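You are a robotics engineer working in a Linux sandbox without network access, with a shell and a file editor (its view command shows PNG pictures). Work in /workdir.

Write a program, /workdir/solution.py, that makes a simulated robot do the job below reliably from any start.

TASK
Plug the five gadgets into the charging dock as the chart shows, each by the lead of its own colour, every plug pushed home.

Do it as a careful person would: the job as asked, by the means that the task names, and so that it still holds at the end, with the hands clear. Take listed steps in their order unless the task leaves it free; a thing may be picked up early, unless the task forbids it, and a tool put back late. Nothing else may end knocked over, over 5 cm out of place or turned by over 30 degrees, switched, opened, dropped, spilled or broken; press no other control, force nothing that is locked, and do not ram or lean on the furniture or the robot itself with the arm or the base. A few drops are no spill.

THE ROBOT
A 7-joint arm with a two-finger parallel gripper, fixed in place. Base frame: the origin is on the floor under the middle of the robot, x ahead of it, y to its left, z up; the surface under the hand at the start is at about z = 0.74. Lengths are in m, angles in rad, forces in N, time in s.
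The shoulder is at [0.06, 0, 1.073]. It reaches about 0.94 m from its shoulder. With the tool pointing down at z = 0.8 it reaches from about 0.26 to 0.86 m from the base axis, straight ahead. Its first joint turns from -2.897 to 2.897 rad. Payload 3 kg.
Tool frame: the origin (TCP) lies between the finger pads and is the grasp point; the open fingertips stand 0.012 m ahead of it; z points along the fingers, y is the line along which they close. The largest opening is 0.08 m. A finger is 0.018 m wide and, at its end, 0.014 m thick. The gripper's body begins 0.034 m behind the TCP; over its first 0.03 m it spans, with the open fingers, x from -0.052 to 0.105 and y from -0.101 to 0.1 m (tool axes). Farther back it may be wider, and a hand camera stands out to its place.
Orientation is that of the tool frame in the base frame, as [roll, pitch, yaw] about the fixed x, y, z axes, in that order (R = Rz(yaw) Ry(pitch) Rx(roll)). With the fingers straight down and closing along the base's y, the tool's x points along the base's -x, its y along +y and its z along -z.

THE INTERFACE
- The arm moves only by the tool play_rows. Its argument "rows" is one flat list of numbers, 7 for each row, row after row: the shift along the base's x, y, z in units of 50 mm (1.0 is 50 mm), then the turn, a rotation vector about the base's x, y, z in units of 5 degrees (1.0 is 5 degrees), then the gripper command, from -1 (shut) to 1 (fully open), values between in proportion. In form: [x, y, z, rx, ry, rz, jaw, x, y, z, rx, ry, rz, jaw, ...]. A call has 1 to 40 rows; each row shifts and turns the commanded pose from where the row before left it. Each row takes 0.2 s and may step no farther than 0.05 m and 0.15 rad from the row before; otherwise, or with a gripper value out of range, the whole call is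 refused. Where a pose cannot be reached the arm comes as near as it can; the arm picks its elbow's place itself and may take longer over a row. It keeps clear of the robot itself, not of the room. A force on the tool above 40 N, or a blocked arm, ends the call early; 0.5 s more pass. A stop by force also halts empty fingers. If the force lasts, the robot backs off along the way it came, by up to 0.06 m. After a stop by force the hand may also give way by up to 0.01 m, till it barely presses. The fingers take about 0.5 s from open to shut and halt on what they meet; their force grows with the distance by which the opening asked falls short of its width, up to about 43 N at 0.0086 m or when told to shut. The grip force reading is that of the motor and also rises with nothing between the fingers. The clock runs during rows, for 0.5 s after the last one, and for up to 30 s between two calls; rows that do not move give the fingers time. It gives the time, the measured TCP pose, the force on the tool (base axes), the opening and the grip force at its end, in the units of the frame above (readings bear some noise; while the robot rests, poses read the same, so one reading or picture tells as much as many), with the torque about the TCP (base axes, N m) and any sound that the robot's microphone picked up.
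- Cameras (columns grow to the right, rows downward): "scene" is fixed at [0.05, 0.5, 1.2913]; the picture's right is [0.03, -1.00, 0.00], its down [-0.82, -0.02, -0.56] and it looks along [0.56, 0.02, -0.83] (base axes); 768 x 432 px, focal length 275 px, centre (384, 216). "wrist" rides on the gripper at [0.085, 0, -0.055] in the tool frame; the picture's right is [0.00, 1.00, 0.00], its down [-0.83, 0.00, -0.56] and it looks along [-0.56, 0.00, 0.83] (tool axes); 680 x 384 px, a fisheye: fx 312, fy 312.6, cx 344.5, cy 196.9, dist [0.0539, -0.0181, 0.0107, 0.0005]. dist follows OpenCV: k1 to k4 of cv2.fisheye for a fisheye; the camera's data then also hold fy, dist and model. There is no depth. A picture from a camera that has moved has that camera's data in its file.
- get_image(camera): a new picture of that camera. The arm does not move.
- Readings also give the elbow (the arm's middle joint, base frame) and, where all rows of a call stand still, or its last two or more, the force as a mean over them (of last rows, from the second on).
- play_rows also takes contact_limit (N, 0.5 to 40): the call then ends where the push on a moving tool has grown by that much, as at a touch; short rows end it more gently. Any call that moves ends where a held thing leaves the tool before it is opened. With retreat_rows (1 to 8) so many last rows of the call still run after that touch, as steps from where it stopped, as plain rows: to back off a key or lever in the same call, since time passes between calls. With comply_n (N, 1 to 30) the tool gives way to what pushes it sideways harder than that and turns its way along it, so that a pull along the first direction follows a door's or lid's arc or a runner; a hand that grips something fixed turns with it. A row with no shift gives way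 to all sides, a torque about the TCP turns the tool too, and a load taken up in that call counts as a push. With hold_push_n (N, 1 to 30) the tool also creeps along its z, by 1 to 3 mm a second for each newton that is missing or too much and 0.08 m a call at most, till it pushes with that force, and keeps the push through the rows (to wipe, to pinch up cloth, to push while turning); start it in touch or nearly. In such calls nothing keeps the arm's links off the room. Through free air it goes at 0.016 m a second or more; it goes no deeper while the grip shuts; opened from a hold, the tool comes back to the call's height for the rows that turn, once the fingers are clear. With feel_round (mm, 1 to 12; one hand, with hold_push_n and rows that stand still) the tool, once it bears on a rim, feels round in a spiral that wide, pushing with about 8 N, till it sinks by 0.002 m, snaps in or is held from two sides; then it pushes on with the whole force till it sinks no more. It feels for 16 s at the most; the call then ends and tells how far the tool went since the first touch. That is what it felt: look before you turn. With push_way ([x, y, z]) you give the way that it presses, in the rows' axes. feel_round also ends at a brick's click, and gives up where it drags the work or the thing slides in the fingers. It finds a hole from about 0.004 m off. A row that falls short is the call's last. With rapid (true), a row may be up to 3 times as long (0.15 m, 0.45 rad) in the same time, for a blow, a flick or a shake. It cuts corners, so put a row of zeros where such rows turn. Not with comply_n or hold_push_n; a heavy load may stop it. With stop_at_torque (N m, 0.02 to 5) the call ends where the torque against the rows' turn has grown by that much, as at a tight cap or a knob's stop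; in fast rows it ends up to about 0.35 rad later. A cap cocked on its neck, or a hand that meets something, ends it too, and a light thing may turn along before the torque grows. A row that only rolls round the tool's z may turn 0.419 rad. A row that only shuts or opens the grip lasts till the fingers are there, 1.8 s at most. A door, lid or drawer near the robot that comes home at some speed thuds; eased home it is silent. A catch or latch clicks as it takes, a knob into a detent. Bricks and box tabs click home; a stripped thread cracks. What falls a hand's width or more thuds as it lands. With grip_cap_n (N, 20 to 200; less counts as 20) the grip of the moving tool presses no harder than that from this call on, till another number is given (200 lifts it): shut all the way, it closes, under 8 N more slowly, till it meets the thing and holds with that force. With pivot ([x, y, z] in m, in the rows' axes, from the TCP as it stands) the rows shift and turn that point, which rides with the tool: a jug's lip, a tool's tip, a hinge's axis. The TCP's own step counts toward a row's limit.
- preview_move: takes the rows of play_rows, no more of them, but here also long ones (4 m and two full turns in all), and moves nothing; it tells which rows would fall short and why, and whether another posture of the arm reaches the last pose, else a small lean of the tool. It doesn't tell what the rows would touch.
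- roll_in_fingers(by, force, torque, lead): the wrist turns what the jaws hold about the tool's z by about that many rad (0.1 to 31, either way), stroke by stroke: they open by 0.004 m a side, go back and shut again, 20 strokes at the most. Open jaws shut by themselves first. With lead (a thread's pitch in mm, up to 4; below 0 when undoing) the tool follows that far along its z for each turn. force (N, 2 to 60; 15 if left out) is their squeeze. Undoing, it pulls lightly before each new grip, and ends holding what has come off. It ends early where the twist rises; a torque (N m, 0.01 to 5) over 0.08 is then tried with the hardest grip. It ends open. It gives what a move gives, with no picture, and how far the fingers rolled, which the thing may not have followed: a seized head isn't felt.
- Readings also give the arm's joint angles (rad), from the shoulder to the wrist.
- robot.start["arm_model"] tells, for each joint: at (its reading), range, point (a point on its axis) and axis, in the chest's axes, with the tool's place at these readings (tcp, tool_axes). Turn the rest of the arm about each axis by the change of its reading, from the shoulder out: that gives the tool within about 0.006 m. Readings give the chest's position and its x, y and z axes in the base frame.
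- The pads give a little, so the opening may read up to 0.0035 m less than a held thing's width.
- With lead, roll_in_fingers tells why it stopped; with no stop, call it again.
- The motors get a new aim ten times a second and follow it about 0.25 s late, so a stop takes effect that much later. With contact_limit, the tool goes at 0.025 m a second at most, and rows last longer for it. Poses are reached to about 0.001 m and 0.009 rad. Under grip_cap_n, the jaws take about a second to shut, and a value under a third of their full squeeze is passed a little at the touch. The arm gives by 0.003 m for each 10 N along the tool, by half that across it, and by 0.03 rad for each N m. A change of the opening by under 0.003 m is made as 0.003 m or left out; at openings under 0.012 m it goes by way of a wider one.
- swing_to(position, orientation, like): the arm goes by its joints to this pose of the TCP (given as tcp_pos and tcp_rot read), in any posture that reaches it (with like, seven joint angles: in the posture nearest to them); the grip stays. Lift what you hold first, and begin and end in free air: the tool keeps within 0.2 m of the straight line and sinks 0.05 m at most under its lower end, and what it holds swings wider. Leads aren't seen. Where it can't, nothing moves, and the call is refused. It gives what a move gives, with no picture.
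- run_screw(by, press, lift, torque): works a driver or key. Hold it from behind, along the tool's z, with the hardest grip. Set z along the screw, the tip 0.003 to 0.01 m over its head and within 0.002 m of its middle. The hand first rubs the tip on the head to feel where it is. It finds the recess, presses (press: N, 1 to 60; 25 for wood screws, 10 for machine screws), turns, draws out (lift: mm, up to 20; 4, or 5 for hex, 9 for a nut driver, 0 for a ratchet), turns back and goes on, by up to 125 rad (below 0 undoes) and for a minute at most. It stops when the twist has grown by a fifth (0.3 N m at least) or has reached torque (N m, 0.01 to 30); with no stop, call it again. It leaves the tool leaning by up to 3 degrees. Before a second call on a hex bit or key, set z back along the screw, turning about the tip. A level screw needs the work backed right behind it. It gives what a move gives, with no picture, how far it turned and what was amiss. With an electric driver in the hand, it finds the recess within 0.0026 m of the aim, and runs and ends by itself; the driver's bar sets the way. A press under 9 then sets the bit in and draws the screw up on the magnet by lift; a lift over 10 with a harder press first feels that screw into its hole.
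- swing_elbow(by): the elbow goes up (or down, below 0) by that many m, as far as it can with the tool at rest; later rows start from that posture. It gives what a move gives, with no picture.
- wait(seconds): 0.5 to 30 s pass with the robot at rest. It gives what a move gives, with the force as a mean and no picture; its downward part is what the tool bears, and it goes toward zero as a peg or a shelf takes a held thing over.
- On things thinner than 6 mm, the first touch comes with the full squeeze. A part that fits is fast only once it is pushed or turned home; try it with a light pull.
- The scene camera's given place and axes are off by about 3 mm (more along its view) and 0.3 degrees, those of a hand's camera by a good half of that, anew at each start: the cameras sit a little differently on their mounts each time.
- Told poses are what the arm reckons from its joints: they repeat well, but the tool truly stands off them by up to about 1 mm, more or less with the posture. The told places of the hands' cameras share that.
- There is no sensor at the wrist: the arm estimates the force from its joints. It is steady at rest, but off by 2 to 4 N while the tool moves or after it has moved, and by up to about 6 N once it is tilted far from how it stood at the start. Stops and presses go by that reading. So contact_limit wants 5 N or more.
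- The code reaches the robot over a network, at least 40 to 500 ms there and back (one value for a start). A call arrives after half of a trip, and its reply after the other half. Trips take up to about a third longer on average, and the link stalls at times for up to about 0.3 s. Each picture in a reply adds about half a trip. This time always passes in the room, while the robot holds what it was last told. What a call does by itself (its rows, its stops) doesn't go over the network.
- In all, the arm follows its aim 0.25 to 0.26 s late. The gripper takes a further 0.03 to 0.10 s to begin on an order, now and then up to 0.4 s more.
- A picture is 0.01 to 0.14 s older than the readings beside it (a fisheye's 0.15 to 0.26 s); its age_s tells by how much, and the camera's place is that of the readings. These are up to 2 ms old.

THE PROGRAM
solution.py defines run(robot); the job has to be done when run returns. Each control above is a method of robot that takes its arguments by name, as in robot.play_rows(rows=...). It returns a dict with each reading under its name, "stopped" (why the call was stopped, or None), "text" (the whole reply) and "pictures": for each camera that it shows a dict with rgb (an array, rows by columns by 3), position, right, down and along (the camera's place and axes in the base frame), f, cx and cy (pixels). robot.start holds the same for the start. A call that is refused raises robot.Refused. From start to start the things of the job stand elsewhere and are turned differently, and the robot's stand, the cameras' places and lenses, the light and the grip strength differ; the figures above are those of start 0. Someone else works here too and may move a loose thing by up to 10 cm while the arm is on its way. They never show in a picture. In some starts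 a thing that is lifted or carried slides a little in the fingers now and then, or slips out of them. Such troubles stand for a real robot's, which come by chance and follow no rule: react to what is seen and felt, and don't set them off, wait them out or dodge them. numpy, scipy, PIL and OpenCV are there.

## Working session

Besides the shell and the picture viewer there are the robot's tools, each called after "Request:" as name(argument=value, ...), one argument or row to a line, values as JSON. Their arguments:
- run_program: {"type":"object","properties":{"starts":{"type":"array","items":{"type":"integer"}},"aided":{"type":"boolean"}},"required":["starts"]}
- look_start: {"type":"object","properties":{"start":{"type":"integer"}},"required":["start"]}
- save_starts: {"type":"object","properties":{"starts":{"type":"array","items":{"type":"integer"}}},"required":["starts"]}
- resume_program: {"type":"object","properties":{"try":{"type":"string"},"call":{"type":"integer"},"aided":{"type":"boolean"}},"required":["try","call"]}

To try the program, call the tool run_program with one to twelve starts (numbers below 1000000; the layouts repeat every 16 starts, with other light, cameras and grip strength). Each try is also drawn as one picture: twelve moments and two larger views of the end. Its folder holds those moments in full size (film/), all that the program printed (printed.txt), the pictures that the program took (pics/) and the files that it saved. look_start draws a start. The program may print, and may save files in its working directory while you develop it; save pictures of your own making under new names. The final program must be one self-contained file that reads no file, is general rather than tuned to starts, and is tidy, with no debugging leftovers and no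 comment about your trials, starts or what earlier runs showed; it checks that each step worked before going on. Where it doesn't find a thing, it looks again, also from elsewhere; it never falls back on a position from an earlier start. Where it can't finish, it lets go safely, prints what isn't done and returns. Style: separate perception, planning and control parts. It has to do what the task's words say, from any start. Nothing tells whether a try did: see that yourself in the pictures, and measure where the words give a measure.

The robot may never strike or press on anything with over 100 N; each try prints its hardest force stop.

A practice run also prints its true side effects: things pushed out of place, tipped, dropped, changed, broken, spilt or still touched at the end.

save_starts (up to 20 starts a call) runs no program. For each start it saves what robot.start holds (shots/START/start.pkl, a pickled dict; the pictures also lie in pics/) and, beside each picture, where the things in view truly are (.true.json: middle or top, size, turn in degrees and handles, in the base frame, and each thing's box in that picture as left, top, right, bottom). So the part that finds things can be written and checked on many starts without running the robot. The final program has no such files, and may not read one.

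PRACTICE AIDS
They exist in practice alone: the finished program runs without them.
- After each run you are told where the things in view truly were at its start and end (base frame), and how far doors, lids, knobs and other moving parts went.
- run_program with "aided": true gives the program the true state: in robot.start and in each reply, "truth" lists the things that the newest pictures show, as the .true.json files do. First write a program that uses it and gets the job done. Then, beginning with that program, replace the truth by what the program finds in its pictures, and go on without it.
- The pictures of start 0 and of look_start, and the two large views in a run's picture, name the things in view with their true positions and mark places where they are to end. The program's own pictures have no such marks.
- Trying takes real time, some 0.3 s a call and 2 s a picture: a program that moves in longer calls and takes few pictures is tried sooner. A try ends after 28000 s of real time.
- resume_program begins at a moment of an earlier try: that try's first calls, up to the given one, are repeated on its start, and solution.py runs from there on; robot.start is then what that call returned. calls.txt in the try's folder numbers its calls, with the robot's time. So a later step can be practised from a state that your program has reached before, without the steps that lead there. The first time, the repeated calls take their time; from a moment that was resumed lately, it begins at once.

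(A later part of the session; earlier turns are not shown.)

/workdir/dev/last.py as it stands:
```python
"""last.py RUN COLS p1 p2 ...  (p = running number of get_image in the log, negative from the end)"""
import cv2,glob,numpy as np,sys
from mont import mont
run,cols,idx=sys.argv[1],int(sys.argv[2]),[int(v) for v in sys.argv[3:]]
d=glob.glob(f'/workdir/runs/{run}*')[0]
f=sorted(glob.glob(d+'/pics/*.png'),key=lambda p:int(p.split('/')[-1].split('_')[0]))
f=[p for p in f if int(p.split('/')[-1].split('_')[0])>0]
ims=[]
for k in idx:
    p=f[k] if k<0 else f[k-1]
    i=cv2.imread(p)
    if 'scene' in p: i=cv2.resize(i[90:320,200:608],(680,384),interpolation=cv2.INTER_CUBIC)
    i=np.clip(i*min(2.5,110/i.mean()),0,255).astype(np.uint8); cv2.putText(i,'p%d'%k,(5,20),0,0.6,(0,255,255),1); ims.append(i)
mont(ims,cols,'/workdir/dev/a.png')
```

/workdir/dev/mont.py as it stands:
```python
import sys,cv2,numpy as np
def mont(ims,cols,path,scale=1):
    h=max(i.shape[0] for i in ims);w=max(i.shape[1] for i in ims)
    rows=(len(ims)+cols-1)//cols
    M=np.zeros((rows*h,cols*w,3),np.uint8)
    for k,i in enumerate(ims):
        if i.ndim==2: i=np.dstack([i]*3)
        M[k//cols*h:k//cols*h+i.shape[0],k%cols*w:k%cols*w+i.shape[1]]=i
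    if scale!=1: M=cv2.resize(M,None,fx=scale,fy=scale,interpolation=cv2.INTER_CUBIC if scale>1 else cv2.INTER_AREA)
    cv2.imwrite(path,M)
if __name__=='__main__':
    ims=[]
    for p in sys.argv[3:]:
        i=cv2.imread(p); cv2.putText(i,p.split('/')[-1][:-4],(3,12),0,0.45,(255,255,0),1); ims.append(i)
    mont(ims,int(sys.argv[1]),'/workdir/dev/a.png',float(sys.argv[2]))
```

Request:
run_program(
  starts=[17,18,19,23],
  aided=true,
)

```text
start 17: the program ran to its end; ended at 1823 s after 1028 calls; force stops 2, the hardest at 40 N; side effects: none; picture: runs/040_start17/film.png
truly, at the start (base frame, m): red lead middle [0.186, 0.747, 0.742]; wide red plug middle [0.228, 0.639, 0.744], turned 38.0 degrees; small red plug middle [0.264, 0.661, 0.745], turned -67.0 degrees; green lead middle [0.431, 0.282, 0.742]; wide green plug middle [0.339, 0.352, 0.744], turned -104.0 degrees; small green plug middle [0.371, 0.379, 0.744], turned 130.0 degrees; blue lead middle [0.108, 0.561, 0.742]; wide blue plug middle [0.192, 0.481, 0.744], turned 50.0 degrees; small blue plug middle [0.214, 0.517, 0.744], turned -34.0 degrees; pink lead middle [0.074, 0.668, 0.742]; wide pink plug middle [0.155, 0.586, 0.744], turned 48.0 degrees; small pink plug middle [0.178, 0.621, 0.744], turned -36.0 degrees; yellow lead middle [0.532, 0.332, 0.742]; wide yellow plug middle [0.45, 0.413, 0.744], turned 35.0 degrees; small yellow plug middle [0.486, 0.436, 0.744], turned 117.0 degrees; pocket torch middle [0.533, 0.482, 0.804], turned -45.0 degrees
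truly, at the end (base frame, m): red lead middle [0.4, 0.357, 0.745]; wide red plug middle [0.375, 0.455, 0.748], turned -164.0 degrees; small red plug middle [0.355, 0.466, 0.746], turned -177.0 degrees; green lead middle [0.382, 0.491, 0.787]; wide green plug middle [0.319, 0.584, 0.786], turned 43.0 degrees; small green plug middle [0.313, 0.387, 0.751], turned -45.0 degrees; blue lead middle [0.402, 0.615, 0.853]; wide blue plug middle [0.367, 0.537, 0.785], turned 45.0 degrees; small blue plug middle [0.424, 0.592, 0.861], turned 45.0 degrees; pink lead middle [0.423, 0.384, 0.744]; wide pink plug middle [0.412, 0.277, 0.747], turned 118.0 degrees; small pink plug middle [0.466, 0.444, 0.746], turned -113.0 degrees; yellow lead middle [0.483, 0.473, 0.83]; wide yellow plug middle [0.391, 0.513, 0.786], turned 45.0 degrees; small yellow plug middle [0.534, 0.482, 0.873], turned 47.0 degrees; pocket radio middle [0.313, 0.703, 0.8], turned -45.0 degrees
truly, parts that move: red gift box right front ear turns from 90 (shut) to 0 (open) degrees: 0 at the start, 0 to 0 on the way, 0 at the end
Not done: the wide red plug is not in its socket.
Not done: the small red plug is not in its socket.
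Not done: the small green plug is not in its socket.
Not done: the wide pink plug is not in its socket.
Not done: the small pink plug is not in its socket.
seated 5 attempts 28

start 18: the program ran to its end; ended at 1822 s after 1098 calls; force stops 1, the hardest at 40 N; side effects: dock speaker tipped; picture: runs/040_start18/film.png
truly, at the start (base frame, m): red lead middle [0.147, 0.75, 0.742]; wide red plug middle [0.255, 0.706, 0.744], turned 85.0 degrees; small red plug middle [0.263, 0.748, 0.745], turned -20.0 degrees; green lead middle [0.502, 0.354, 0.743]; wide green plug middle [0.386, 0.343, 0.744], turned -107.0 degrees; small green plug middle [0.392, 0.384, 0.744], turned -119.0 degrees; blue lead middle [0.217, 0.598, 0.743]; wide blue plug middle [0.274, 0.498, 0.744], turned 91.0 degrees; small blue plug middle [0.306, 0.527, 0.744], turned -55.0 degrees; pink lead middle [0.132, 0.63, 0.742]; wide pink plug middle [0.194, 0.532, 0.744], turned 36.0 degrees; small pink plug middle [0.224, 0.561, 0.744], turned -47.0 degrees; yellow lead middle [0.523, 0.333, 0.744]; wide yellow plug middle [0.467, 0.435, 0.745], turned -69.0 degrees; small yellow plug middle [0.502, 0.444, 0.745], turned -70.0 degrees; mooncake middle [0.674, 0.2, 0.753], turned -45.0 degrees
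truly, at the end (base frame, m): red lead middle [0.343, 0.707, 0.822]; wide red plug middle [0.378, 0.596, 0.785], turned 46.0 degrees; small red plug middle [0.348, 0.738, 0.864], turned 43.0 degrees; green lead middle [0.371, 0.581, 0.809]; wide green plug middle [0.354, 0.62, 0.785], turned 44.0 degrees; small green plug middle [0.328, 0.651, 0.816], turned -126.0 degrees; blue lead middle [0.399, 0.602, 0.824]; wide blue plug middle [0.402, 0.572, 0.785], turned 47.0 degrees; small blue plug middle [0.459, 0.626, 0.861], turned 45.0 degrees; pink lead middle [0.426, 0.568, 0.787]; wide pink plug middle [0.451, 0.524, 0.785], turned 47.0 degrees; small pink plug middle [0.448, 0.469, 0.752], turned -159.0 degrees; yellow lead middle [0.447, 0.469, 0.774]; wide yellow plug middle [0.426, 0.548, 0.785], turned 43.0 degrees; small yellow plug middle [0.521, 0.468, 0.747], turned -153.0 degrees; pocket speaker middle [0.378, 0.669, 0.8], turned -68.0 degrees
Not done: the small pink plug is not in its socket.
Not done: the small yellow plug is not in its socket.
seated 8 attempts 29

start 19: the program ran to its end; ended at 2039 s after 1211 calls; force stops 1, the hardest at 46 N; side effects: none; picture: runs/040_start19/film.png
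truly, at the start (base frame, m): red lead middle [0.26, 0.772, 0.743]; wide red plug middle [0.338, 0.696, 0.745], turned 150.0 degrees; small red plug middle [0.365, 0.714, 0.745], turned -17.0 degrees; green lead middle [0.583, 0.291, 0.742]; wide green plug middle [0.488, 0.358, 0.744], turned 161.0 degrees; small green plug middle [0.519, 0.386, 0.744], turned 101.0 degrees; blue lead middle [0.213, 0.603, 0.742]; wide blue plug middle [0.284, 0.512, 0.744], turned 42.0 degrees; small blue plug middle [0.311, 0.544, 0.744], turned -42.0 degrees; pink lead middle [0.258, 0.699, 0.743]; wide pink plug middle [0.314, 0.591, 0.744], turned -14.0 degrees; small pink plug middle [0.339, 0.627, 0.744], turned -75.0 degrees; yellow lead middle [0.514, 0.407, 0.742]; wide yellow plug middle [0.41, 0.452, 0.744], turned 155.0 degrees; small yellow plug middle [0.451, 0.462, 0.744], turned 86.0 degrees; pocket torch middle [0.639, 0.517, 0.804], turned -45.0 degrees
truly, at the end (base frame, m): red lead middle [0.423, 0.503, 0.768]; wide red plug middle [0.449, 0.623, 0.786], turned -68.0 degrees; small red plug middle [0.304, 0.561, 0.746], turned 1.0 degrees; green lead middle [0.458, 0.522, 0.786]; wide green plug middle [0.425, 0.62, 0.787], turned 43.0 degrees; small green plug middle [0.341, 0.452, 0.749], turned -128.0 degrees; blue lead middle [0.398, 0.626, 0.773]; wide blue plug middle [0.474, 0.572, 0.786], turned 46.0 degrees; small blue plug middle [0.272, 0.563, 0.744], turned 158.0 degrees; pink lead middle [0.507, 0.583, 0.838]; wide pink plug middle [0.521, 0.524, 0.785], turned 46.0 degrees; small pink plug middle [0.583, 0.573, 0.859], turned -132.0 degrees; yellow lead middle [0.316, 0.509, 0.751]; wide yellow plug middle [0.364, 0.507, 0.746], turned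 16.0 degrees; small yellow plug middle [0.232, 0.571, 0.752], turned -169.0 degrees; pocket torch middle [0.639, 0.517, 0.804], turned -45.0 degrees
truly, parts that move: red gift box inner wall turns from 90 (shut) to 0 (open) degrees: 0 at the start, 0 to 0 on the way, 0 at the end; red gift box wall top turns from 90 (shut) to 0 (open) degrees: -0 at the start, -0 to -0 on the way, -0 at the end; red gift box right front ear turns from 90 (shut) to 0 (open) degrees: 0 at the start, 0 to 0 on the way, 0 at the end; red gift box front wall turns from 90 (shut) to 0 (open) degrees: -0 at the start, -0 to -0 on the way, -0 at the end; red gift box left front ear turns from 90 (shut) to 0 (open) degrees: 0 at the start, 0 to 0 on the way, 0 at the end; red gift box right side turns from 90 (shut) to 0 (open) degrees: 0 at the start, 0 to 0 on the way, 0 at the end; red gift box left side turns from 90 (shut) to 0 (open) degrees: 0 at the start, 0 to 0 on the way, 0 at the end; red gift box right back ear turns from 90 (shut) to 0 (open) degrees: 0 at the start, 0 to 0 on the way, 0 at the end
Stopped: dev limit
Not done: the wide red plug is not in its socket.
Not done: the small red plug is not in its socket.
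Not done: the small green plug is not in its socket.
Not done: the small blue plug is not in its socket.
Not done: the wide yellow plug is not in its socket.
Not done: the small yellow plug is not in its socket.
seated 4 attempts 31

start 23: the program ran to its end; ended at 2014 s after 1250 calls; force stops 2, the hardest at 40 N; side effects: none; picture: runs/040_start23/film.png
truly, at the start (base frame, m): red lead middle [0.309, 0.646, 0.742]; wide red plug middle [0.388, 0.561, 0.744], turned 60.0 degrees; small red plug middle [0.413, 0.595, 0.745], turned -45.0 degrees; green lead middle [0.536, 0.199, 0.742]; wide green plug middle [0.483, 0.302, 0.744], turned -129.0 degrees; small green plug middle [0.524, 0.313, 0.744], turned 105.0 degrees; blue lead middle [0.265, 0.483, 0.742]; wide blue plug middle [0.361, 0.417, 0.744], turned 59.0 degrees; small blue plug middle [0.376, 0.456, 0.744], turned -25.0 degrees; pink lead middle [0.21, 0.621, 0.742]; wide pink plug middle [0.293, 0.54, 0.744], turned 50.0 degrees; small pink plug middle [0.315, 0.575, 0.744], turned -35.0 degrees; yellow lead middle [0.694, 0.266, 0.742]; wide yellow plug middle [0.603, 0.338, 0.744], turned 42.0 degrees; small yellow plug middle [0.636, 0.364, 0.744], turned 124.0 degrees
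truly, at the end (base frame, m): red lead middle [0.45, 0.609, 0.856]; wide red plug middle [0.484, 0.49, 0.785], turned 46.0 degrees; small red plug middle [0.455, 0.632, 0.874], turned 32.0 degrees; green lead middle [0.534, 0.525, 0.853]; wide green plug middle [0.46, 0.514, 0.785], turned 45.0 degrees; small green plug middle [0.51, 0.576, 0.846], turned 42.0 degrees; blue lead middle [0.44, 0.415, 0.767]; wide blue plug middle [0.509, 0.466, 0.785], turned 45.0 degrees; small blue plug middle [0.391, 0.366, 0.747], turned 153.0 degrees; pink lead middle [0.468, 0.472, 0.795]; wide pink plug middle [0.556, 0.418, 0.785], turned 47.0 degrees; small pink plug middle [0.346, 0.399, 0.744], turned -102.0 degrees; yellow lead middle [0.619, 0.475, 0.844]; wide yellow plug middle [0.532, 0.442, 0.785], turned 45.0 degrees; pocket speaker middle [0.509, 0.577, 0.79], turned -45.0 degrees; music player middle [0.565, 0.522, 0.798], turned -45.0 degrees
truly, parts that move: red gift box inner wall turns from 90 (shut) to 0 (open) degrees: 0 at the start, 0 to 0 on the way, 0 at the end; red gift box wall top turns from 90 (shut) to 0 (open) degrees: -0 at the start, -0 to -0 on the way, -0 at the end; red gift box right front ear turns from 90 (shut) to 0 (open) degrees: 0 at the start, 0 to 0 on the way, 0 at the end; red gift box front wall turns from 90 (shut) to 0 (open) degrees: -0 at the start, -0 to -0 on the way, -0 at the end; red gift box left front ear turns from 90 (shut) to 0 (open) degrees: 0 at the start, 0 to 0 on the way, 0 at the end
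Stopped: dev limit
Not done: the small blue plug is not in its socket.
Not done: the small pink plug is not in its socket.
Not done: the small yellow plug is not in its socket.
seated 7 attempts 31
```

```bash
cd /workdir; for s in 17 18 19 23; do echo == $s; grep -e next -e SETBACK -e home -e JAM -e STOP -e SHORT -e THUD -e tow -e rake runs/040_start$s/log.txt | cut -c1-130; done
```

```text
== 17
[26 t46 p7] next green W [ 112.4 -151.3    4.3] hd-93 p-0 m0.05
[65 t116 p12] home 11.1mm 21.00 True
[76 t130 p14] next green sE [ -1.3 -45.3   6. ] hd-92 p0 m0.07
[76 t130 p14] SETBACK the hand has no room round the plug
[86 t147 p18] next green sE [ -0.9 -45.5   6. ] hd-91 p0 m0.08
[86 t147 p18] SETBACK the hand has no room round the plug
[96 t164 p22] next pink W [-186.5 -115.8    4.3] hd100 p0 m0.07
[165 t275 p27] SETBACK the plug did not find the hole
[179 t295 p31] next blue W [ -86.8 -164.3    4.3] hd101 p0 m0.05
[217 t362 p36] JAM 7.5mm 21.60 [1.  0.1]
[222 t369 p37] JAM 8.3mm 29.50 [ 0. -0.]
[227 t376 p38] home 12.9mm 17.80 True
[238 t392 p40] next blue s [ -94.9 -121.9    4. ] hd97 p0 m0.07
[277 t462 p45] home 6.4mm 20.20 True
[287 t474 p47] next yellow W [148.4 -29.4   4.2] hd-101 p-1 m0.08
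[295 t498 p48] SETBACK the plug had to be moved into the open first
[306 t512 p52] next pink W [ 75.4 -73.8   4.2] hd18 p-1 m0.08
[338 t571 p58] SETBACK the plug keeps shifting between the fingers
[349 t584 p62] next green sE [  2.1 -68.7   5.9] hd-82 p-0 m0.07
[351 t600 p62] rake [ 0.7 -0.7  2.8]
[352 t604 p62] SETBACK the plug had to be drawn out into the open first
[364 t620 p66] next yellow W [132.5 -88.6   4.3] hd-104 p-0 m0.08
[403 t688 p71] home 10.8mm 20.20 True
[414 t702 p73] next yellow s [134.2  29.2   4.1] hd-151 p1 m0.12
[414 t702 p73] tow [152.6 -10.5  13.3] [ 140. -170.   16.] 19
[419 t725 p73] STOP stopped in row 8: the force on the tool passed its limit at 40 N (the readings are from after the st [1.7, -0.
[419 t725 p73] SETBACK the plug had to be drawn out into the open first
[430 t737 p77] next yellow s [ 161.6 -112.2    4. ] hd150 p-1 m0.13
[501 t855 p84] home 6.8mm 19.40 True
[512 t869 p86] next red W [-173.1  -26.6    4.3] hd76 p-0 m0.06
[512 t869 p86] tow [-0.2 -0.   0. ] [-0.2 -0.1  0. ] 22
[515 t884 p86] SETBACK the fingers did not get down to the table
[526 t899 p90] next green sE [  3.2 -72.9   5.9] hd-78 p-0 m0.07
[528 t917 p90] rake [-0.1 -0.2  9.4]
[529 t920 p90] SETBACK the plug had to be drawn out into the open first
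[540 t933 p94] next red W [-172.8  -26.2    4.3] hd77 p-0 m0.07
[540 t933 p94] tow [-0.2 -0.   0. ] [-0.2 -0.1  0. ] 23
[543 t950 p94] SETBACK the fingers did not get down to the table
[554 t965 p98] next green sE [  8.8 -85.5   5.9] hd-69 p-0 m0.07
[586 t1025 p104] SETBACK the plug keeps shifting between the fingers
[598 t1042 p108] next red W [-172.9  -26.2    4.3] hd77 p-0 m0.06
[598 t1042 p108] tow [-0.2 -0.   0. ] [-100. -150.   16.] 22
[601 t1058 p108] SETBACK the fingers did not get down to the table
[612 t1073 p112] next red W [-172.9  -25.8    4.3] hd76 p-0 m0.06
[612 t1073 p112] tow [-0.2 -0.   0. ] [-0.2 -0.1  0. ] 22
[615 t1088 p112] SETBACK the fingers did not get down to the table
[626 t1102 p116] next red r [-162.8   14.5    5. ] hd77 p0 m0.15
[626 t1102 p116] tow [-0.4  0.   0. ] [ 0.3 -0.2  0. ] 22
[632 t1159 p116] STOP stopped in row 10: the force on the tool changed by as much as was asked; the commanded pose now lie [0.3, -
[632 t1159 p116] SETBACK the plug had to be drawn out into the open first
[644 t1176 p120] next green s [  59.7 -175.8    4. ] hd-52 p0 m0.07
[724 t1298 p128] SETBACK the plug would not turn in the fingers
[739 t1320 p132] next green s [ -11.8 -135.6    3.9] hd-49 p-1 m0.08
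[766 t1379 p138] SETBACK the plug has slid out of reach
[778 t1394 p142] next red WE [ 126.4 -120.     7.9] hd90 p-1 m0.16
[787 t1415 p144] SETBACK the fingers missed the plug
[799 t1431 p148] next red r [ 127.4 -119.7    5. ] hd89 p-0 m0.16
[808 t1450 p150] SETBACK the fingers missed the plug
[822 t1471 p154] next pink W [ 114.2 -163.8    4.2] hd14 p-1 m0.06
[854 t1532 p160] SETBACK the plug keeps shifting between the fingers
[865 t1546 p164] next pink s [-108.7  -54.5    4. ] hd-119 p-0 m0.08
[876 t1575 p166] SETBACK the plug had to be moved into the open first
[888 t1591 p170] next pink s [-105.8 -146.7    4. ] hd-96 p-0 m0.09
[900 t1617 p173] SHORT ["out of reach, approached as far as the arm can: row 12 (row 12: the arm would meet the robot's body; shor
[900 t1617 p173] SETBACK the plug was held up on its way
[903 t1618 p175] SHORT ["out of reach, approached as far as the arm can: row 2 (row 2: the arm would meet the robot's body; short 
[914 t1637 p177] next pink s [-155.1 -167.7    4.1] hd-90 p0 m0.08
[926 t1659 p180] SHORT ["out of reach, approached as far as the arm can: row 11 (row 11: the arm would meet the robot's body; shor
[926 t1659 p180] SETBACK the plug was held up on its way
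[929 t1661 p182] SHORT ["out of reach, approached as far as the arm can: row 2 (row 2: the arm would meet the robot's body; short 
[941 t1680 p184] next pink s [-174.9 -130.7    4. ] hd-92 p-0 m0.09
[1011 t1792 p189] SETBACK the plug did not find the hole
== 18
[27 t46 p7] next blue W [ -40.7 -142.6    4.3] hd86 p0 m0.05
[75 t132 p13] home 11.8mm 18.90 True
[86 t145 p15] next blue sE [-11.  -77.1   5.9] hd74 p-0 m0.08
[107 t187 p19] SETBACK the plug has slid out of reach
[118 t201 p23] next blue sE [ -69.3 -110.4    5.9] hd34 p-1 m0.08
[138 t237 p27] SETBACK the plug is not seen in the fingers
[149 t251 p31] next pink W [-121.1 -175.3    4.2] hd88 p-0 m0.05
[189 t318 p36] JAM 7.0mm 26.90 [1.6 0.1]
[194 t324 p37] home 12.1mm 20.50 True
[205 t338 p39] next pink s [ -43.2 -136.6    4. ] hd34 p-0 m0.09
[237 t386 p45] SETBACK the plug keeps shifting between the fingers
[248 t400 p49] next pink s [  -2.5 -177.8    4. ] hd28 p-0 m0.08
[327 t517 p54] SETBACK the plug did not find the hole
[341 t541 p58] next red W [-201.2  -11.     4.2] hd124 p-0 m0.06
[383 t615 p63] JAM 10.0mm 29.30 [3.2 0.1]
[387 t621 p64] home 12.6mm 15.50 True
[397 t634 p66] next red r [-207.1   52.7    5.1] hd-177 p1 m0.10
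[397 t634 p66] tow [-0.2  0.   0. ] [-0.2 -0.2  0. ] 20
[402 t658 p66] STOP stopped in row 9: the force on the tool changed by as much as was asked; the commanded pose now lies [-0.2, 0.
[402 t658 p66] SETBACK the plug had to be drawn out into the open first
[413 t670 p70] next red r [-224.1 -147.9    5.1] hd-117 p0 m0.12
[460 t748 p74] home 9.1mm 17.30 True
[471 t762 p76] next pink s [-17.1  51.4   4.5] hd97 p2 m0.25
[471 t762 p76] SETBACK the hand has no room round the plug
[481 t790 p80] next blue sE [-53.3 -97.2   5.9] hd51 p-0 m0.10
[502 t836 p84] SETBACK the plug has slid out of reach
[513 t850 p88] next yellow W [144.7 -52.5   4.3] hd-114 p-0 m0.07
[558 t927 p93] JAM 9.9mm 30.20 [2.6 0.1]
[562 t933 p94] home 12.9mm 15.30 True
[572 t946 p96] next blue sE [ -93.8 -125.7    5.9] hd45 p-0 m0.08
[604 t1002 p102] SETBACK the plug keeps shifting between the fingers
[615 t1015 p106] next blue sE [-118.7 -145.9    5.9] hd26 p-0 m0.08
[635 t1053 p110] SETBACK there is no room to turn the plug
[649 t1076 p114] next pink s [104.6 -32.5   3.7] hd-79 p-2 m0.19
[649 t1076 p114] SETBACK the hand has no room round the plug
[659 t1095 p118] next blue sE [-156.3 -145.5    6. ] hd14 p-0 m0.09
[691 t1142 p124] SETBACK the plug keeps shifting between the fingers
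[702 t1155 p128] next green W [ 152.3 -161.8    4.3] hd-15 p-0 m0.05
[750 t1241 p134] home 11.4mm 18.60 True
[760 t1254 p136] next green s [  76.9 -173.7    4. ] hd-10 p-0 m0.06
[799 t1318 p141] home 6.4mm 17.30 True
[809 t1331 p143] next yellow s [99.9 31.2  4.4] hd-174 p2 m0.20
[809 t1331 p143] tow [  90.8 -100.7   13.3] [ -20. -150.   16.] 13
[814 t1357 p143] SETBACK the plug had to be drawn out into the open first
[825 t1374 p147] next yellow s [116.2 -61.3   4.2] hd107 p1 m0.11
[825 t1374 p147] tow [ 59.6 -79.8  15.7] [ 120. -190.   16.] 22
[830 t1400 p147] SETBACK the plug had to be drawn out into the open first
[842 t1418 p151] next yellow s [ 138.  -176.1    4.1] hd107 p0 m0.19
[914 t1530 p156] SETBACK the plug did not find the hole
[928 t1555 p160] next yellow sE [169.8 -30.2   6. ] hd47 p0 m0.12
[937 t1574 p162] SETBACK the fingers missed the plug
[948 t1587 p166] next pink s [103.  -39.3   4. ] hd98 p-0 m0.17
[948 t1587 p166] SETBACK the hand has no room round the plug
[958 t1602 p170] next yellow sE [156.2  10.9   5.9] hd71 p0 m0.20
[958 t1602 p170] SETBACK the hand has no room round the plug
[968 t1620 p174] next pink s [103.1 -39.3   4.1] hd98 p0 m0.15
[968 t1620 p174] SETBACK the hand has no room round the plug
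[978 t1635 p178] next pink s [103.2 -39.2   4.1] hd97 p0 m0.16
[978 t1635 p178] SETBACK the hand has no room round the plug
[988 t1653 p182] next yellow s [99.6 43.5  3.4] hd93 p-2 m0.28
[988 t1653 p182] SETBACK the hand has no room round the plug
[998 t1672 p186] next blue sE [-151.4 -154.     6. ] hd12 p-0 m0.08
[1076 t1785 p191] home 6.7mm 15.30 True
[1086 t1800 p193] next yellow s [100.4  42.7   3.4] hd99 p-2 m0.27
[1086 t1800 p193] SETBACK the hand has no room round the plug
== 19
[26 t45 p7] next green W [ 163.  -141.     4.3] hd-90 p0 m0.06
[65 t115 p12] JAM 7.4mm 23.60 [1.2 0.5]
[73 t125 p13] JAM 9.2mm 31.50 [-0.3  0.1]
[78 t132 p14] home 12.4mm 17.90 True
[88 t145 p16] next green s [162.2 -98.9   4.1] hd-91 p1 m0.08
[111 t178 p21] SETBACK the plug keeps shifting between the fingers
[122 t193 p25] next green s [122.3 -99.8   4. ] hd-74 p-0 m0.08
[130 t209 p27] SETBACK the fingers did not get down to the table
[141 t223 p31] next blue W [ -92.7 -176.9    4.3] hd94 p0 m0.05
[180 t287 p36] home 11.3mm 19.60 True
[191 t302 p38] next blue sE [-29.3 -95.8   5.9] hd52 p-0 m0.09
[199 t315 p40] SETBACK the fingers did not get down to the table
[210 t329 p44] next blue sE [-28.7 -95.7   5.9] hd52 p-0 m0.08
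[218 t343 p46] SETBACK the fingers did not get down to the table
[229 t355 p50] next green s [122.1 -99.8   4. ] hd-74 p-0 m0.08
[250 t400 p54] SETBACK the plug has slid out of reach
[262 t415 p58] next blue sE [-28.2 -95.4   5.9] hd53 p-0 m0.08
[270 t436 p60] SETBACK the fingers did not get down to the table
[281 t448 p64] next pink W [-128.6  -99.9    4.3] hd79 p-0 m0.06
[321 t521 p69] home 11.8mm 18.20 True
[331 t533 p71] next pink s [-125.9  -68.5    4. ] hd26 p-0 m0.09
[357 t576 p76] SETBACK the plug has slid out of reach
[368 t590 p80] next pink s [-106.4 -124.1    4. ] hd43 p-0 m0.08
[394 t631 p85] SETBACK the plug has slid out of reach
[405 t645 p89] next pink s [ -80.8 -140.6    4. ] hd61 p0 m0.07
[498 t782 p98] SETBACK the plug would not turn in the fingers
[512 t800 p102] next yellow W [-18.3 -78.5   4.3] hd-163 p-0 m0.07
[553 t890 p108] SETBACK nothing was touched
[568 t917 p112] next yellow WE [428.1 -66.3   8.7] hd155 p1 m0.13
[574 t935 p114] SETBACK the plug is no longer where it was
[586 t952 p118] next green s [  24.8 -112.1    3.8] hd-110 p-1 m0.05
[618 t1010 p124] SETBACK the plug keeps shifting between the fingers
[630 t1026 p128] next pink s [ -82.6 -151.8    4.1] hd72 p0 m0.09
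[712 t1150 p134] home 8.2mm 24.10 True
[722 t1161 p136] next blue s [ -45.  -125.1    4. ] hd35 p-0 m0.07
[812 t1318 p145] SETBACK nothing was touched
[826 t1345 p149] next red WE [465.1  19.9   7.7] hd155 p-1 m0.12
[832 t1359 p151] SETBACK the plug is no longer where it was
[843 t1374 p155] next red W [461.4  14.9   4.5] hd-36 p1 m0.20
[849 t1392 p157] SETBACK the plug is no longer where it was
[861 t1407 p161] next green sE [   5.3 -149.9    5.9] hd-111 p-0 m0.24
[948 t1541 p169] SETBACK the plug would not turn in the fingers
[962 t1562 p173] next blue s [ -99.9 -113.6    4. ] hd12 p0 m0.08
[994 t1632 p179] SETBACK the plug keeps shifting between the fingers
[1005 t1645 p183] next yellow sE [429.9 -65.1   6.4] hd153 p0 m0.06
[1011 t1665 p185] SETBACK the plug is no longer where it was
[1023 t1682 p189] next yellow sE [429.4 -65.3   6.6] hd154 p0 m0.10
[1029 t1704 p191] SETBACK the plug is no longer where it was
[1041 t1721 p195] next green sE [ -40.7 -164.2    5.8] hd-86 p-1 m0.11
[1073 t1780 p201] SETBACK the plug keeps shifting between the fingers
[1085 t1797 p205] next yellow sE [429.  -64.6   6.6] hd152 p0 m0.13
[1091 t1815 p207] SETBACK the plug is no longer where it was
[1103 t1833 p211] next blue sE [-135.1 -144.8    6. ] hd14 p-0 m0.22
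[1109 t1854 p213] SETBACK the plug is no longer where it was
[1120 t1866 p217] next yellow sE [429.  -65.7   6.6] hd155 p0 m0.10
[1126 t1885 p219] SETBACK the plug is no longer where it was
[1138 t1902 p223] next green sE [ -19.6 -172.3    5.8] hd-91 p-1 m0.12
[1170 t1958 p229] SETBACK the plug keeps shifting between the fingers
[1182 t1975 p233] next yellow sE [-137.9 -158.1    6.1] hd-141 p0 m0.15
[1195 t2008 p235] STOP stopped in row 3: the force on the tool passed its limit at 46 N (the readings are from after the st [-2.3,
[1195 t2008 p235] SHORT ['out of reach, approached as far as the arm can: row 3 (row 3: joint 7 at its end (1 is at the shoulder);
[1195 t2008 p235] SETBACK the hand could not lean round the plug
[1201 t2015 p237] SHORT ['out of reach, approached as far as the arm can: row 2 (row 2: joint 2, 7 at its end (1 is at the shoulde
[1207 t2028 p239] next red W [-83.3  41.1   3.7] hd-155 p-2 m0.25
[1207 t2028 p239] SETBACK the hand has no room round the plug
== 23
[26 t46 p7] next green W [  99.8 -134.5    4.3] hd-117 p-0 m0.05
[65 t114 p12] home 11.8mm 20.50 True
[75 t126 p14] next green sE [ 51.  -99.1   5.9] hd-39 p-1 m0.08
[101 t169 p19] SETBACK the plug has slid out of reach
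[112 t183 p23] next green sE [  73.3 -108.7    5.9] hd-50 p-0 m0.09
[138 t226 p28] SETBACK the plug has slid out of reach
[149 t241 p32] next pink W [-206.  -100.8    4.3] hd102 p-0 m0.06
[189 t312 p37] home 11.7mm 20.30 True
[199 t325 p39] next pink s [-157.6  -42.8    3.9] hd-18 p-0 m0.08
[231 t382 p45] SETBACK the plug keeps shifting between the fingers
[242 t397 p49] next pink s [ -20.5 -167.     3.9] hd-47 p-0 m0.09
[326 t512 p57] SETBACK the plug would not turn in the fingers
[341 t530 p61] next blue W [ -71.6 -140.7    4.3] hd110 p0 m0.05
[380 t595 p66] home 12.1mm 18.30 True
[391 t610 p68] next blue s [-47.6 -92.5   4. ] hd41 p-0 m0.07
[400 t626 p70] SETBACK there is no room to lay the plug down
[413 t653 p74] next blue s [ -68.2 -104.5    4. ] hd20 p-0 m0.07
[439 t700 p79] SETBACK the plug has slid out of reach
[450 t712 p83] next red W [-153.8  -18.1    4.3] hd100 p-0 m0.05
[500 t798 p89] JAM 7.2mm 17.70 [1.  0.3]
[507 t806 p90] JAM 9.5mm 30.70 [-0.4 -0. ]
[512 t813 p91] home 13.6mm 18.80 True
[522 t827 p93] next red r [-145.5   29.5    5.1] hd141 p0 m0.13
[527 t841 p94] SETBACK the fingers did not get down to the table
[538 t856 p98] next red r [-145.3   29.7    5.1] hd140 p0 m0.13
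[538 t856 p98] tow [-163.8    5.9   15.7] [-140. -170.   16.] 20
[543 t882 p98] STOP stopped in row 10: the force on the tool changed by as much as was asked; the commanded pose now lie [2.7, 1.4
[543 t882 p98] SETBACK the plug had to be drawn out into the open first
[554 t894 p102] next yellow W [160.2 -24.4   4.3] hd-94 p-0 m0.10
[586 t951 p108] SETBACK the plug keeps shifting between the fingers
[597 t965 p112] next green sE [  99.1 -126.     5.9] hd-35 p-0 m0.08
[623 t1009 p117] SETBACK the plug has slid out of reach
[635 t1026 p121] next pink s [ -34.5 -124.8    4. ] hd-27 p-0 m0.10
[650 t1054 p124] SETBACK the hand could not lean round the plug
[661 t1068 p128] next blue sE [ -96.5 -163.     5.9] hd-3 p-1 m0.06
[743 t1186 p134] SETBACK the plug did not find the hole
[758 t1216 p138] next red r [-187.5 -140.9    5. ] hd-139 p-0 m0.11
[791 t1276 p144] SETBACK the plug keeps shifting between the fingers
[803 t1292 p148] next yellow W [147.7 -85.7   4.4] hd-98 p0 m0.07
[842 t1356 p153] JAM 7.8mm 20.60 [ 1.1 -0. ]
[849 t1364 p154] JAM 9.6mm 30.00 [-0.1 -0.1]
[854 t1372 p155] home 13.2mm 18.50 True
[864 t1386 p157] next yellow sE [118.2  43.1   5.8] hd-64 p-0 m0.20
[864 t1386 p157] SETBACK the hand has no room round the plug
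[875 t1404 p161] next yellow sE [119.1  44.    5.9] hd-66 p-0 m0.23
[875 t1404 p161] SETBACK the hand has no room round the plug
[885 t1421 p165] next yellow sE [118.2  43.2   5.9] hd-65 p-0 m0.21
[885 t1421 p165] SETBACK the hand has no room round the plug
[895 t1440 p169] next green sE [  73.8 -140.1    6. ] hd-55 p-0 m0.08
[991 t1587 p177] home 6.8mm 20.40 True
[1002 t1602 p179] next pink s [ -19.2 -139.3    4. ] hd-25 p0 m0.08
[1034 t1652 p185] SETBACK the plug keeps shifting between the fingers
[1045 t1667 p189] next blue s [ 22.3 -79.6   4. ] hd-91 p0 m0.09
[1045 t1667 p189] tow [ 64.2 -69.9  15.7] [  20. -170.   16.] 3
[1050 t1686 p189] SETBACK the plug had to be drawn out into the open first
[1062 t1700 p193] next red r [-174.7 -116.1    5.1] hd-38 p0 m0.24
[1089 t1746 p197] JAM 4.6mm 24.30 [0.5 0.2]
[1102 t1761 p198] home 18.7mm 30.30 False
[1113 t1775 p200] next yellow sE [431.  -65.    6.6] hd154 p0 m0.10
[1119 t1788 p202] SETBACK the plug is no longer where it was
[1131 t1806 p206] next pink s [ -57.3 -163.4    4. ] hd-53 p-0 m0.08
[1147 t1839 p209] STOP stopped in row 11: the force on the tool passed its limit at 40 N (the readings are from after the s [2.6, 
[1147 t1839 p209] SETBACK the hand could not lean round the plug
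[1159 t1854 p213] next blue sE [   1.8 -130.6    5.9] hd-144 p-0 m0.07
[1191 t1924 p219] SETBACK the plug has slid out of reach
[1203 t1941 p223] next yellow s [107.1  37.7   4.2] hd176 p1 m0.25
[1203 t1941 p223] SETBACK the hand has no room round the plug
[1213 t1961 p227] next pink s [ -62.4 -160.8    4. ] hd-51 p0 m0.09
[1245 t2008 p233] SETBACK the plug keeps shifting between the fingers
```

```bash
cd /workdir; dev/lg 040_start23 | sed -n '/p14\] next/,/p28\] SETBACK/p;/p39\] next/,/p57\] SETBACK/p' | cut -c1-190; cd dev; python3 last.py 040_start23 3 15 16 17 18 19 20 41 42 43 44 45 46
```

```text
[75 t126 p14] next green sE [ 51.  -99.1   5.9] hd-39 p-1 m0.08
[81 t136 p16] over sE [ 51.7 -99.1   7.6] hd-39 p-8 m0.06 False -0.17 21.5mm
[84 t141 p16] shut sE a=81.9 yaw=-0.0 hold[-0.   0.   6.1] tip[27.4 -0.  10. ] m0.00 7.3mm 30.10
[90 t154 p17] cage sE [100. -90.   6.] hd-90 p0 m0.00 s [ 86.3 -92.1   8.9] hd-89 p18 m0.40
[93 t161 p17] shut sE a=43.9 yaw=0.3 hold[-5.3 -0.   7.7] tip[14.   0.1 27.7] m0.00 6.8mm 30.50
[95 t162 p18]    truth hold~ [ 9.6  0.2 20.1] site [ 89.8 -89.9   8.1] tilt 100 yaw -137.00 lean 46.12 foot [0.739, 0.758]
[95 t162 p18] along -11.7mm
[98 t166 p18] shut sE a=43.8 yaw=0.2 hold[-5.2 -0.   8.3] tip[14.   0.1 28.4] m0.00 2.2mm 30.10
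[100 t167 p19]    truth hold~ [12.9 -0.1 25.8] site [ 72.1 -90.6   7.1] tilt 93 yaw -135.00 lean 46.18 foot [0.74, 0.755]
[100 t167 p19] along -17.7mm
[101 t169 p19] SETBACK the plug has slid out of reach
[112 t183 p23] next green sE [  73.3 -108.7    5.9] hd-50 p-0 m0.09
[118 t194 p25] over sE [  73.2 -109.1    7.1] hd-49 p-6 m0.08 False -0.18 21.5mm
[121 t199 p25] shut sE a=84.5 yaw=-0.0 hold[0.4 0.  6. ] tip[28.  -0.   8.7] m0.00 7.3mm 29.90
[127 t211 p26] cage sE [ 120. -110.    6.] hd-75 p0 m0.00 s [ 108.3 -115.4    8.9] hd-75 p18 m0.40
[130 t219 p26] shut sE a=44.0 yaw=0.2 hold[-4.7 -0.   8.7] tip[14.6  0.1 28.7] m0.00 6.8mm 30.40
[132 t220 p27]    truth hold~ [ 9.7 -0.1 20.5] site [ 111.  -112.5    8.1] tilt 99 yaw -123.00 lean 46.01 foot [0.739, 0.757]
[132 t220 p27] along -10.9mm
[135 t224 p27] shut sE a=43.9 yaw=0.2 hold[-5.3 -0.  10.2] tip[13.9  0.1 30.2] m0.00 1.8mm 30.00
[137 t225 p28]    truth hold~ [12.1 -1.5 25.3] site [  96.1 -117.5    8.1] tilt 96 yaw -117.00 lean 46.12 foot [0.739, 0.757]
[137 t225 p28] along -16.0mm
[138 t226 p28] SETBACK the plug has slid out of reach
[199 t325 p39] next pink s [-157.6  -42.8    3.9] hd-18 p-0 m0.08
[205 t333 p41] over s [-157.5  -44.1    6.9] hd-19 p-15 m0.03 False 34.8mm 21.5mm
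[208 t339 p41] shut s a=75.1 yaw=0.0 hold[-11.7  -0.    9.2] tip[15.2  0.  16.4] m0.00 11.2mm 29.40
[214 t357 p42] cage s [ -40. -170.    4.] hd-75 p0 m0.00 s [ -33.6 -167.3    4. ] hd-60 p0 m0.13
[217 t364 p42] shut s a=43.9 yaw=-0.0 hold[-6.1  0.   7.9] tip[13.1 -0.  27.9] m0.00 11.7mm 29.80
[219 t365 p43]    truth hold~ [-8.3 -0.7  7.2] site [ -22.6 -165.6    5.1] tilt 94 yaw -35.00 lean 46.12 foot [0.74, 0.75]
[219 t365 p43] along 9.4mm
[222 t369 p43] shut s a=44.0 yaw=-0.1 hold[-5.3  0.   7.9] tip[14.  -0.  27.9] m0.00 11.7mm 29.40
[224 t370 p44]    truth hold~ [-5.2  0.3 10.9] site [ -17.7 -163.5    4.1] tilt 89 yaw 159.00 lean 46.01 foot [0.74, 0.748]
[224 t370 p44] along 5.5mm
[227 t379 p44] shut s a=44.0 yaw=-0.1 hold[-7.4  0.   9.4] tip[11.9 -0.  29.4] m0.00 11.4mm 30.20
[229 t380 p45]    truth hold~ [-0.9 -0.1 16.1] site [ -19.1 -164.9    4.1] tilt 89 yaw 142.00 lean 46.01 foot [0.74, 0.749]
[229 t380 p45] along -2.1mm
[231 t382 p45] SETBACK the plug keeps shifting between the fingers
[242 t397 p49] next pink s [ -20.5 -167.     3.9] hd-47 p-0 m0.09
[248 t407 p51] over s [ -20.6 -167.3    4. ] hd-48 p0 m0.06 True 46.20 21.5mm
[251 t413 p51] shut s a=43.7 yaw=-0.4 hold[-6.9  0.1 10.6] tip[12.3 -0.1 30.7] m0.00 11.4mm 30.30
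[253 t414 p52]    truth hold~ [-1.2 -0.2 16.5] site [ -19.8 -167.     4.1] tilt 90 yaw 146.00 lean 46.30 foot [0.74, 0.748]
[253 t414 p52] along -0.2mm
[253 t414 p52] grip s a=43.7 yaw=-0.4 hold[-6.7  0.6 10.8] tip[12.5  0.4 30.9] m0.00
[255 t421 p52] touch -1.0mm
[268 t435 p53]    truth hold~ [-4.4 -0.9 15.4] site [ -27.6 -138.    22.1] tilt 53 yaw 180.00 lean 23.61 foot [0.747, 0.776]
[268 t435 p53] pivoted s a=24.6 yaw=-0.4 hold[-7.5  0.5  8.6] tip[ 4.   0.3 33.9] m0.00 11.7mm [-0.1 -0.4 -1.1  0.8]
[270 t441 p53] touch -1.1mm
[282 t454 p54]    truth hold~ [-6.2 -0.3 15.1] site [ -31.1 -137.3   20.1] tilt 56 yaw -165.00 lean 33.92 foot [0.746, 0.774]
[282 t454 p54] pivoted s a=17.5 yaw=-0.4 hold[-7.6  0.5  7.5] tip[ 0.7  0.3 34. ] m0.00 11.7mm [-0.1 -0.3 -0.7  0.7]
[284 t459 p54] touch -0.3mm
[296 t472 p55]    truth hold~ [-4.3 -0.6 13.8] site [ -31.1 -116.1   19.1] tilt 62 yaw -165.00 lean 23.78 foot [0.746, 0.772]
[296 t472 p55] pivoted s a=33.9 yaw=-0.4 hold[-7.9  0.5  6.5] tip[ 7.5  0.3 29.5] m0.00 11.7mm [ 0.   0.1 -0.2  0.5]
[298 t478 p55] touch -0.4mm
[310 t491 p56]    truth hold~ [-4.4 -0.2 13. ] site [-31.9 -97.   21.1] tilt 59 yaw -164.00 lean 23.89 foot [0.747, 0.774]
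[310 t491 p56] pivoted s a=27.8 yaw=-0.4 hold[-8.1  0.5  5.8] tip[ 4.8  0.3 30.3] m0.00 11.7mm [-0.  -0.1 -0.5  0.5]
[312 t497 p56] touch -0.6mm
[326 t512 p57]    truth hold~ [-6.1 -0.1 12.7] site [-39.6 -94.9  19.1] tilt 60 yaw -135.00 lean 29.79 foot [0.746, 0.772]
[326 t512 p57] pivoted s a=25.5 yaw=-0.4 hold[-8.3  0.5  4.7] tip[ 3.7  0.4 29.7] m0.00 11.7mm [-0.  -0.  -0.4  0.9]
[326 t512 p57] SETBACK the plug would not turn in the fingers
```

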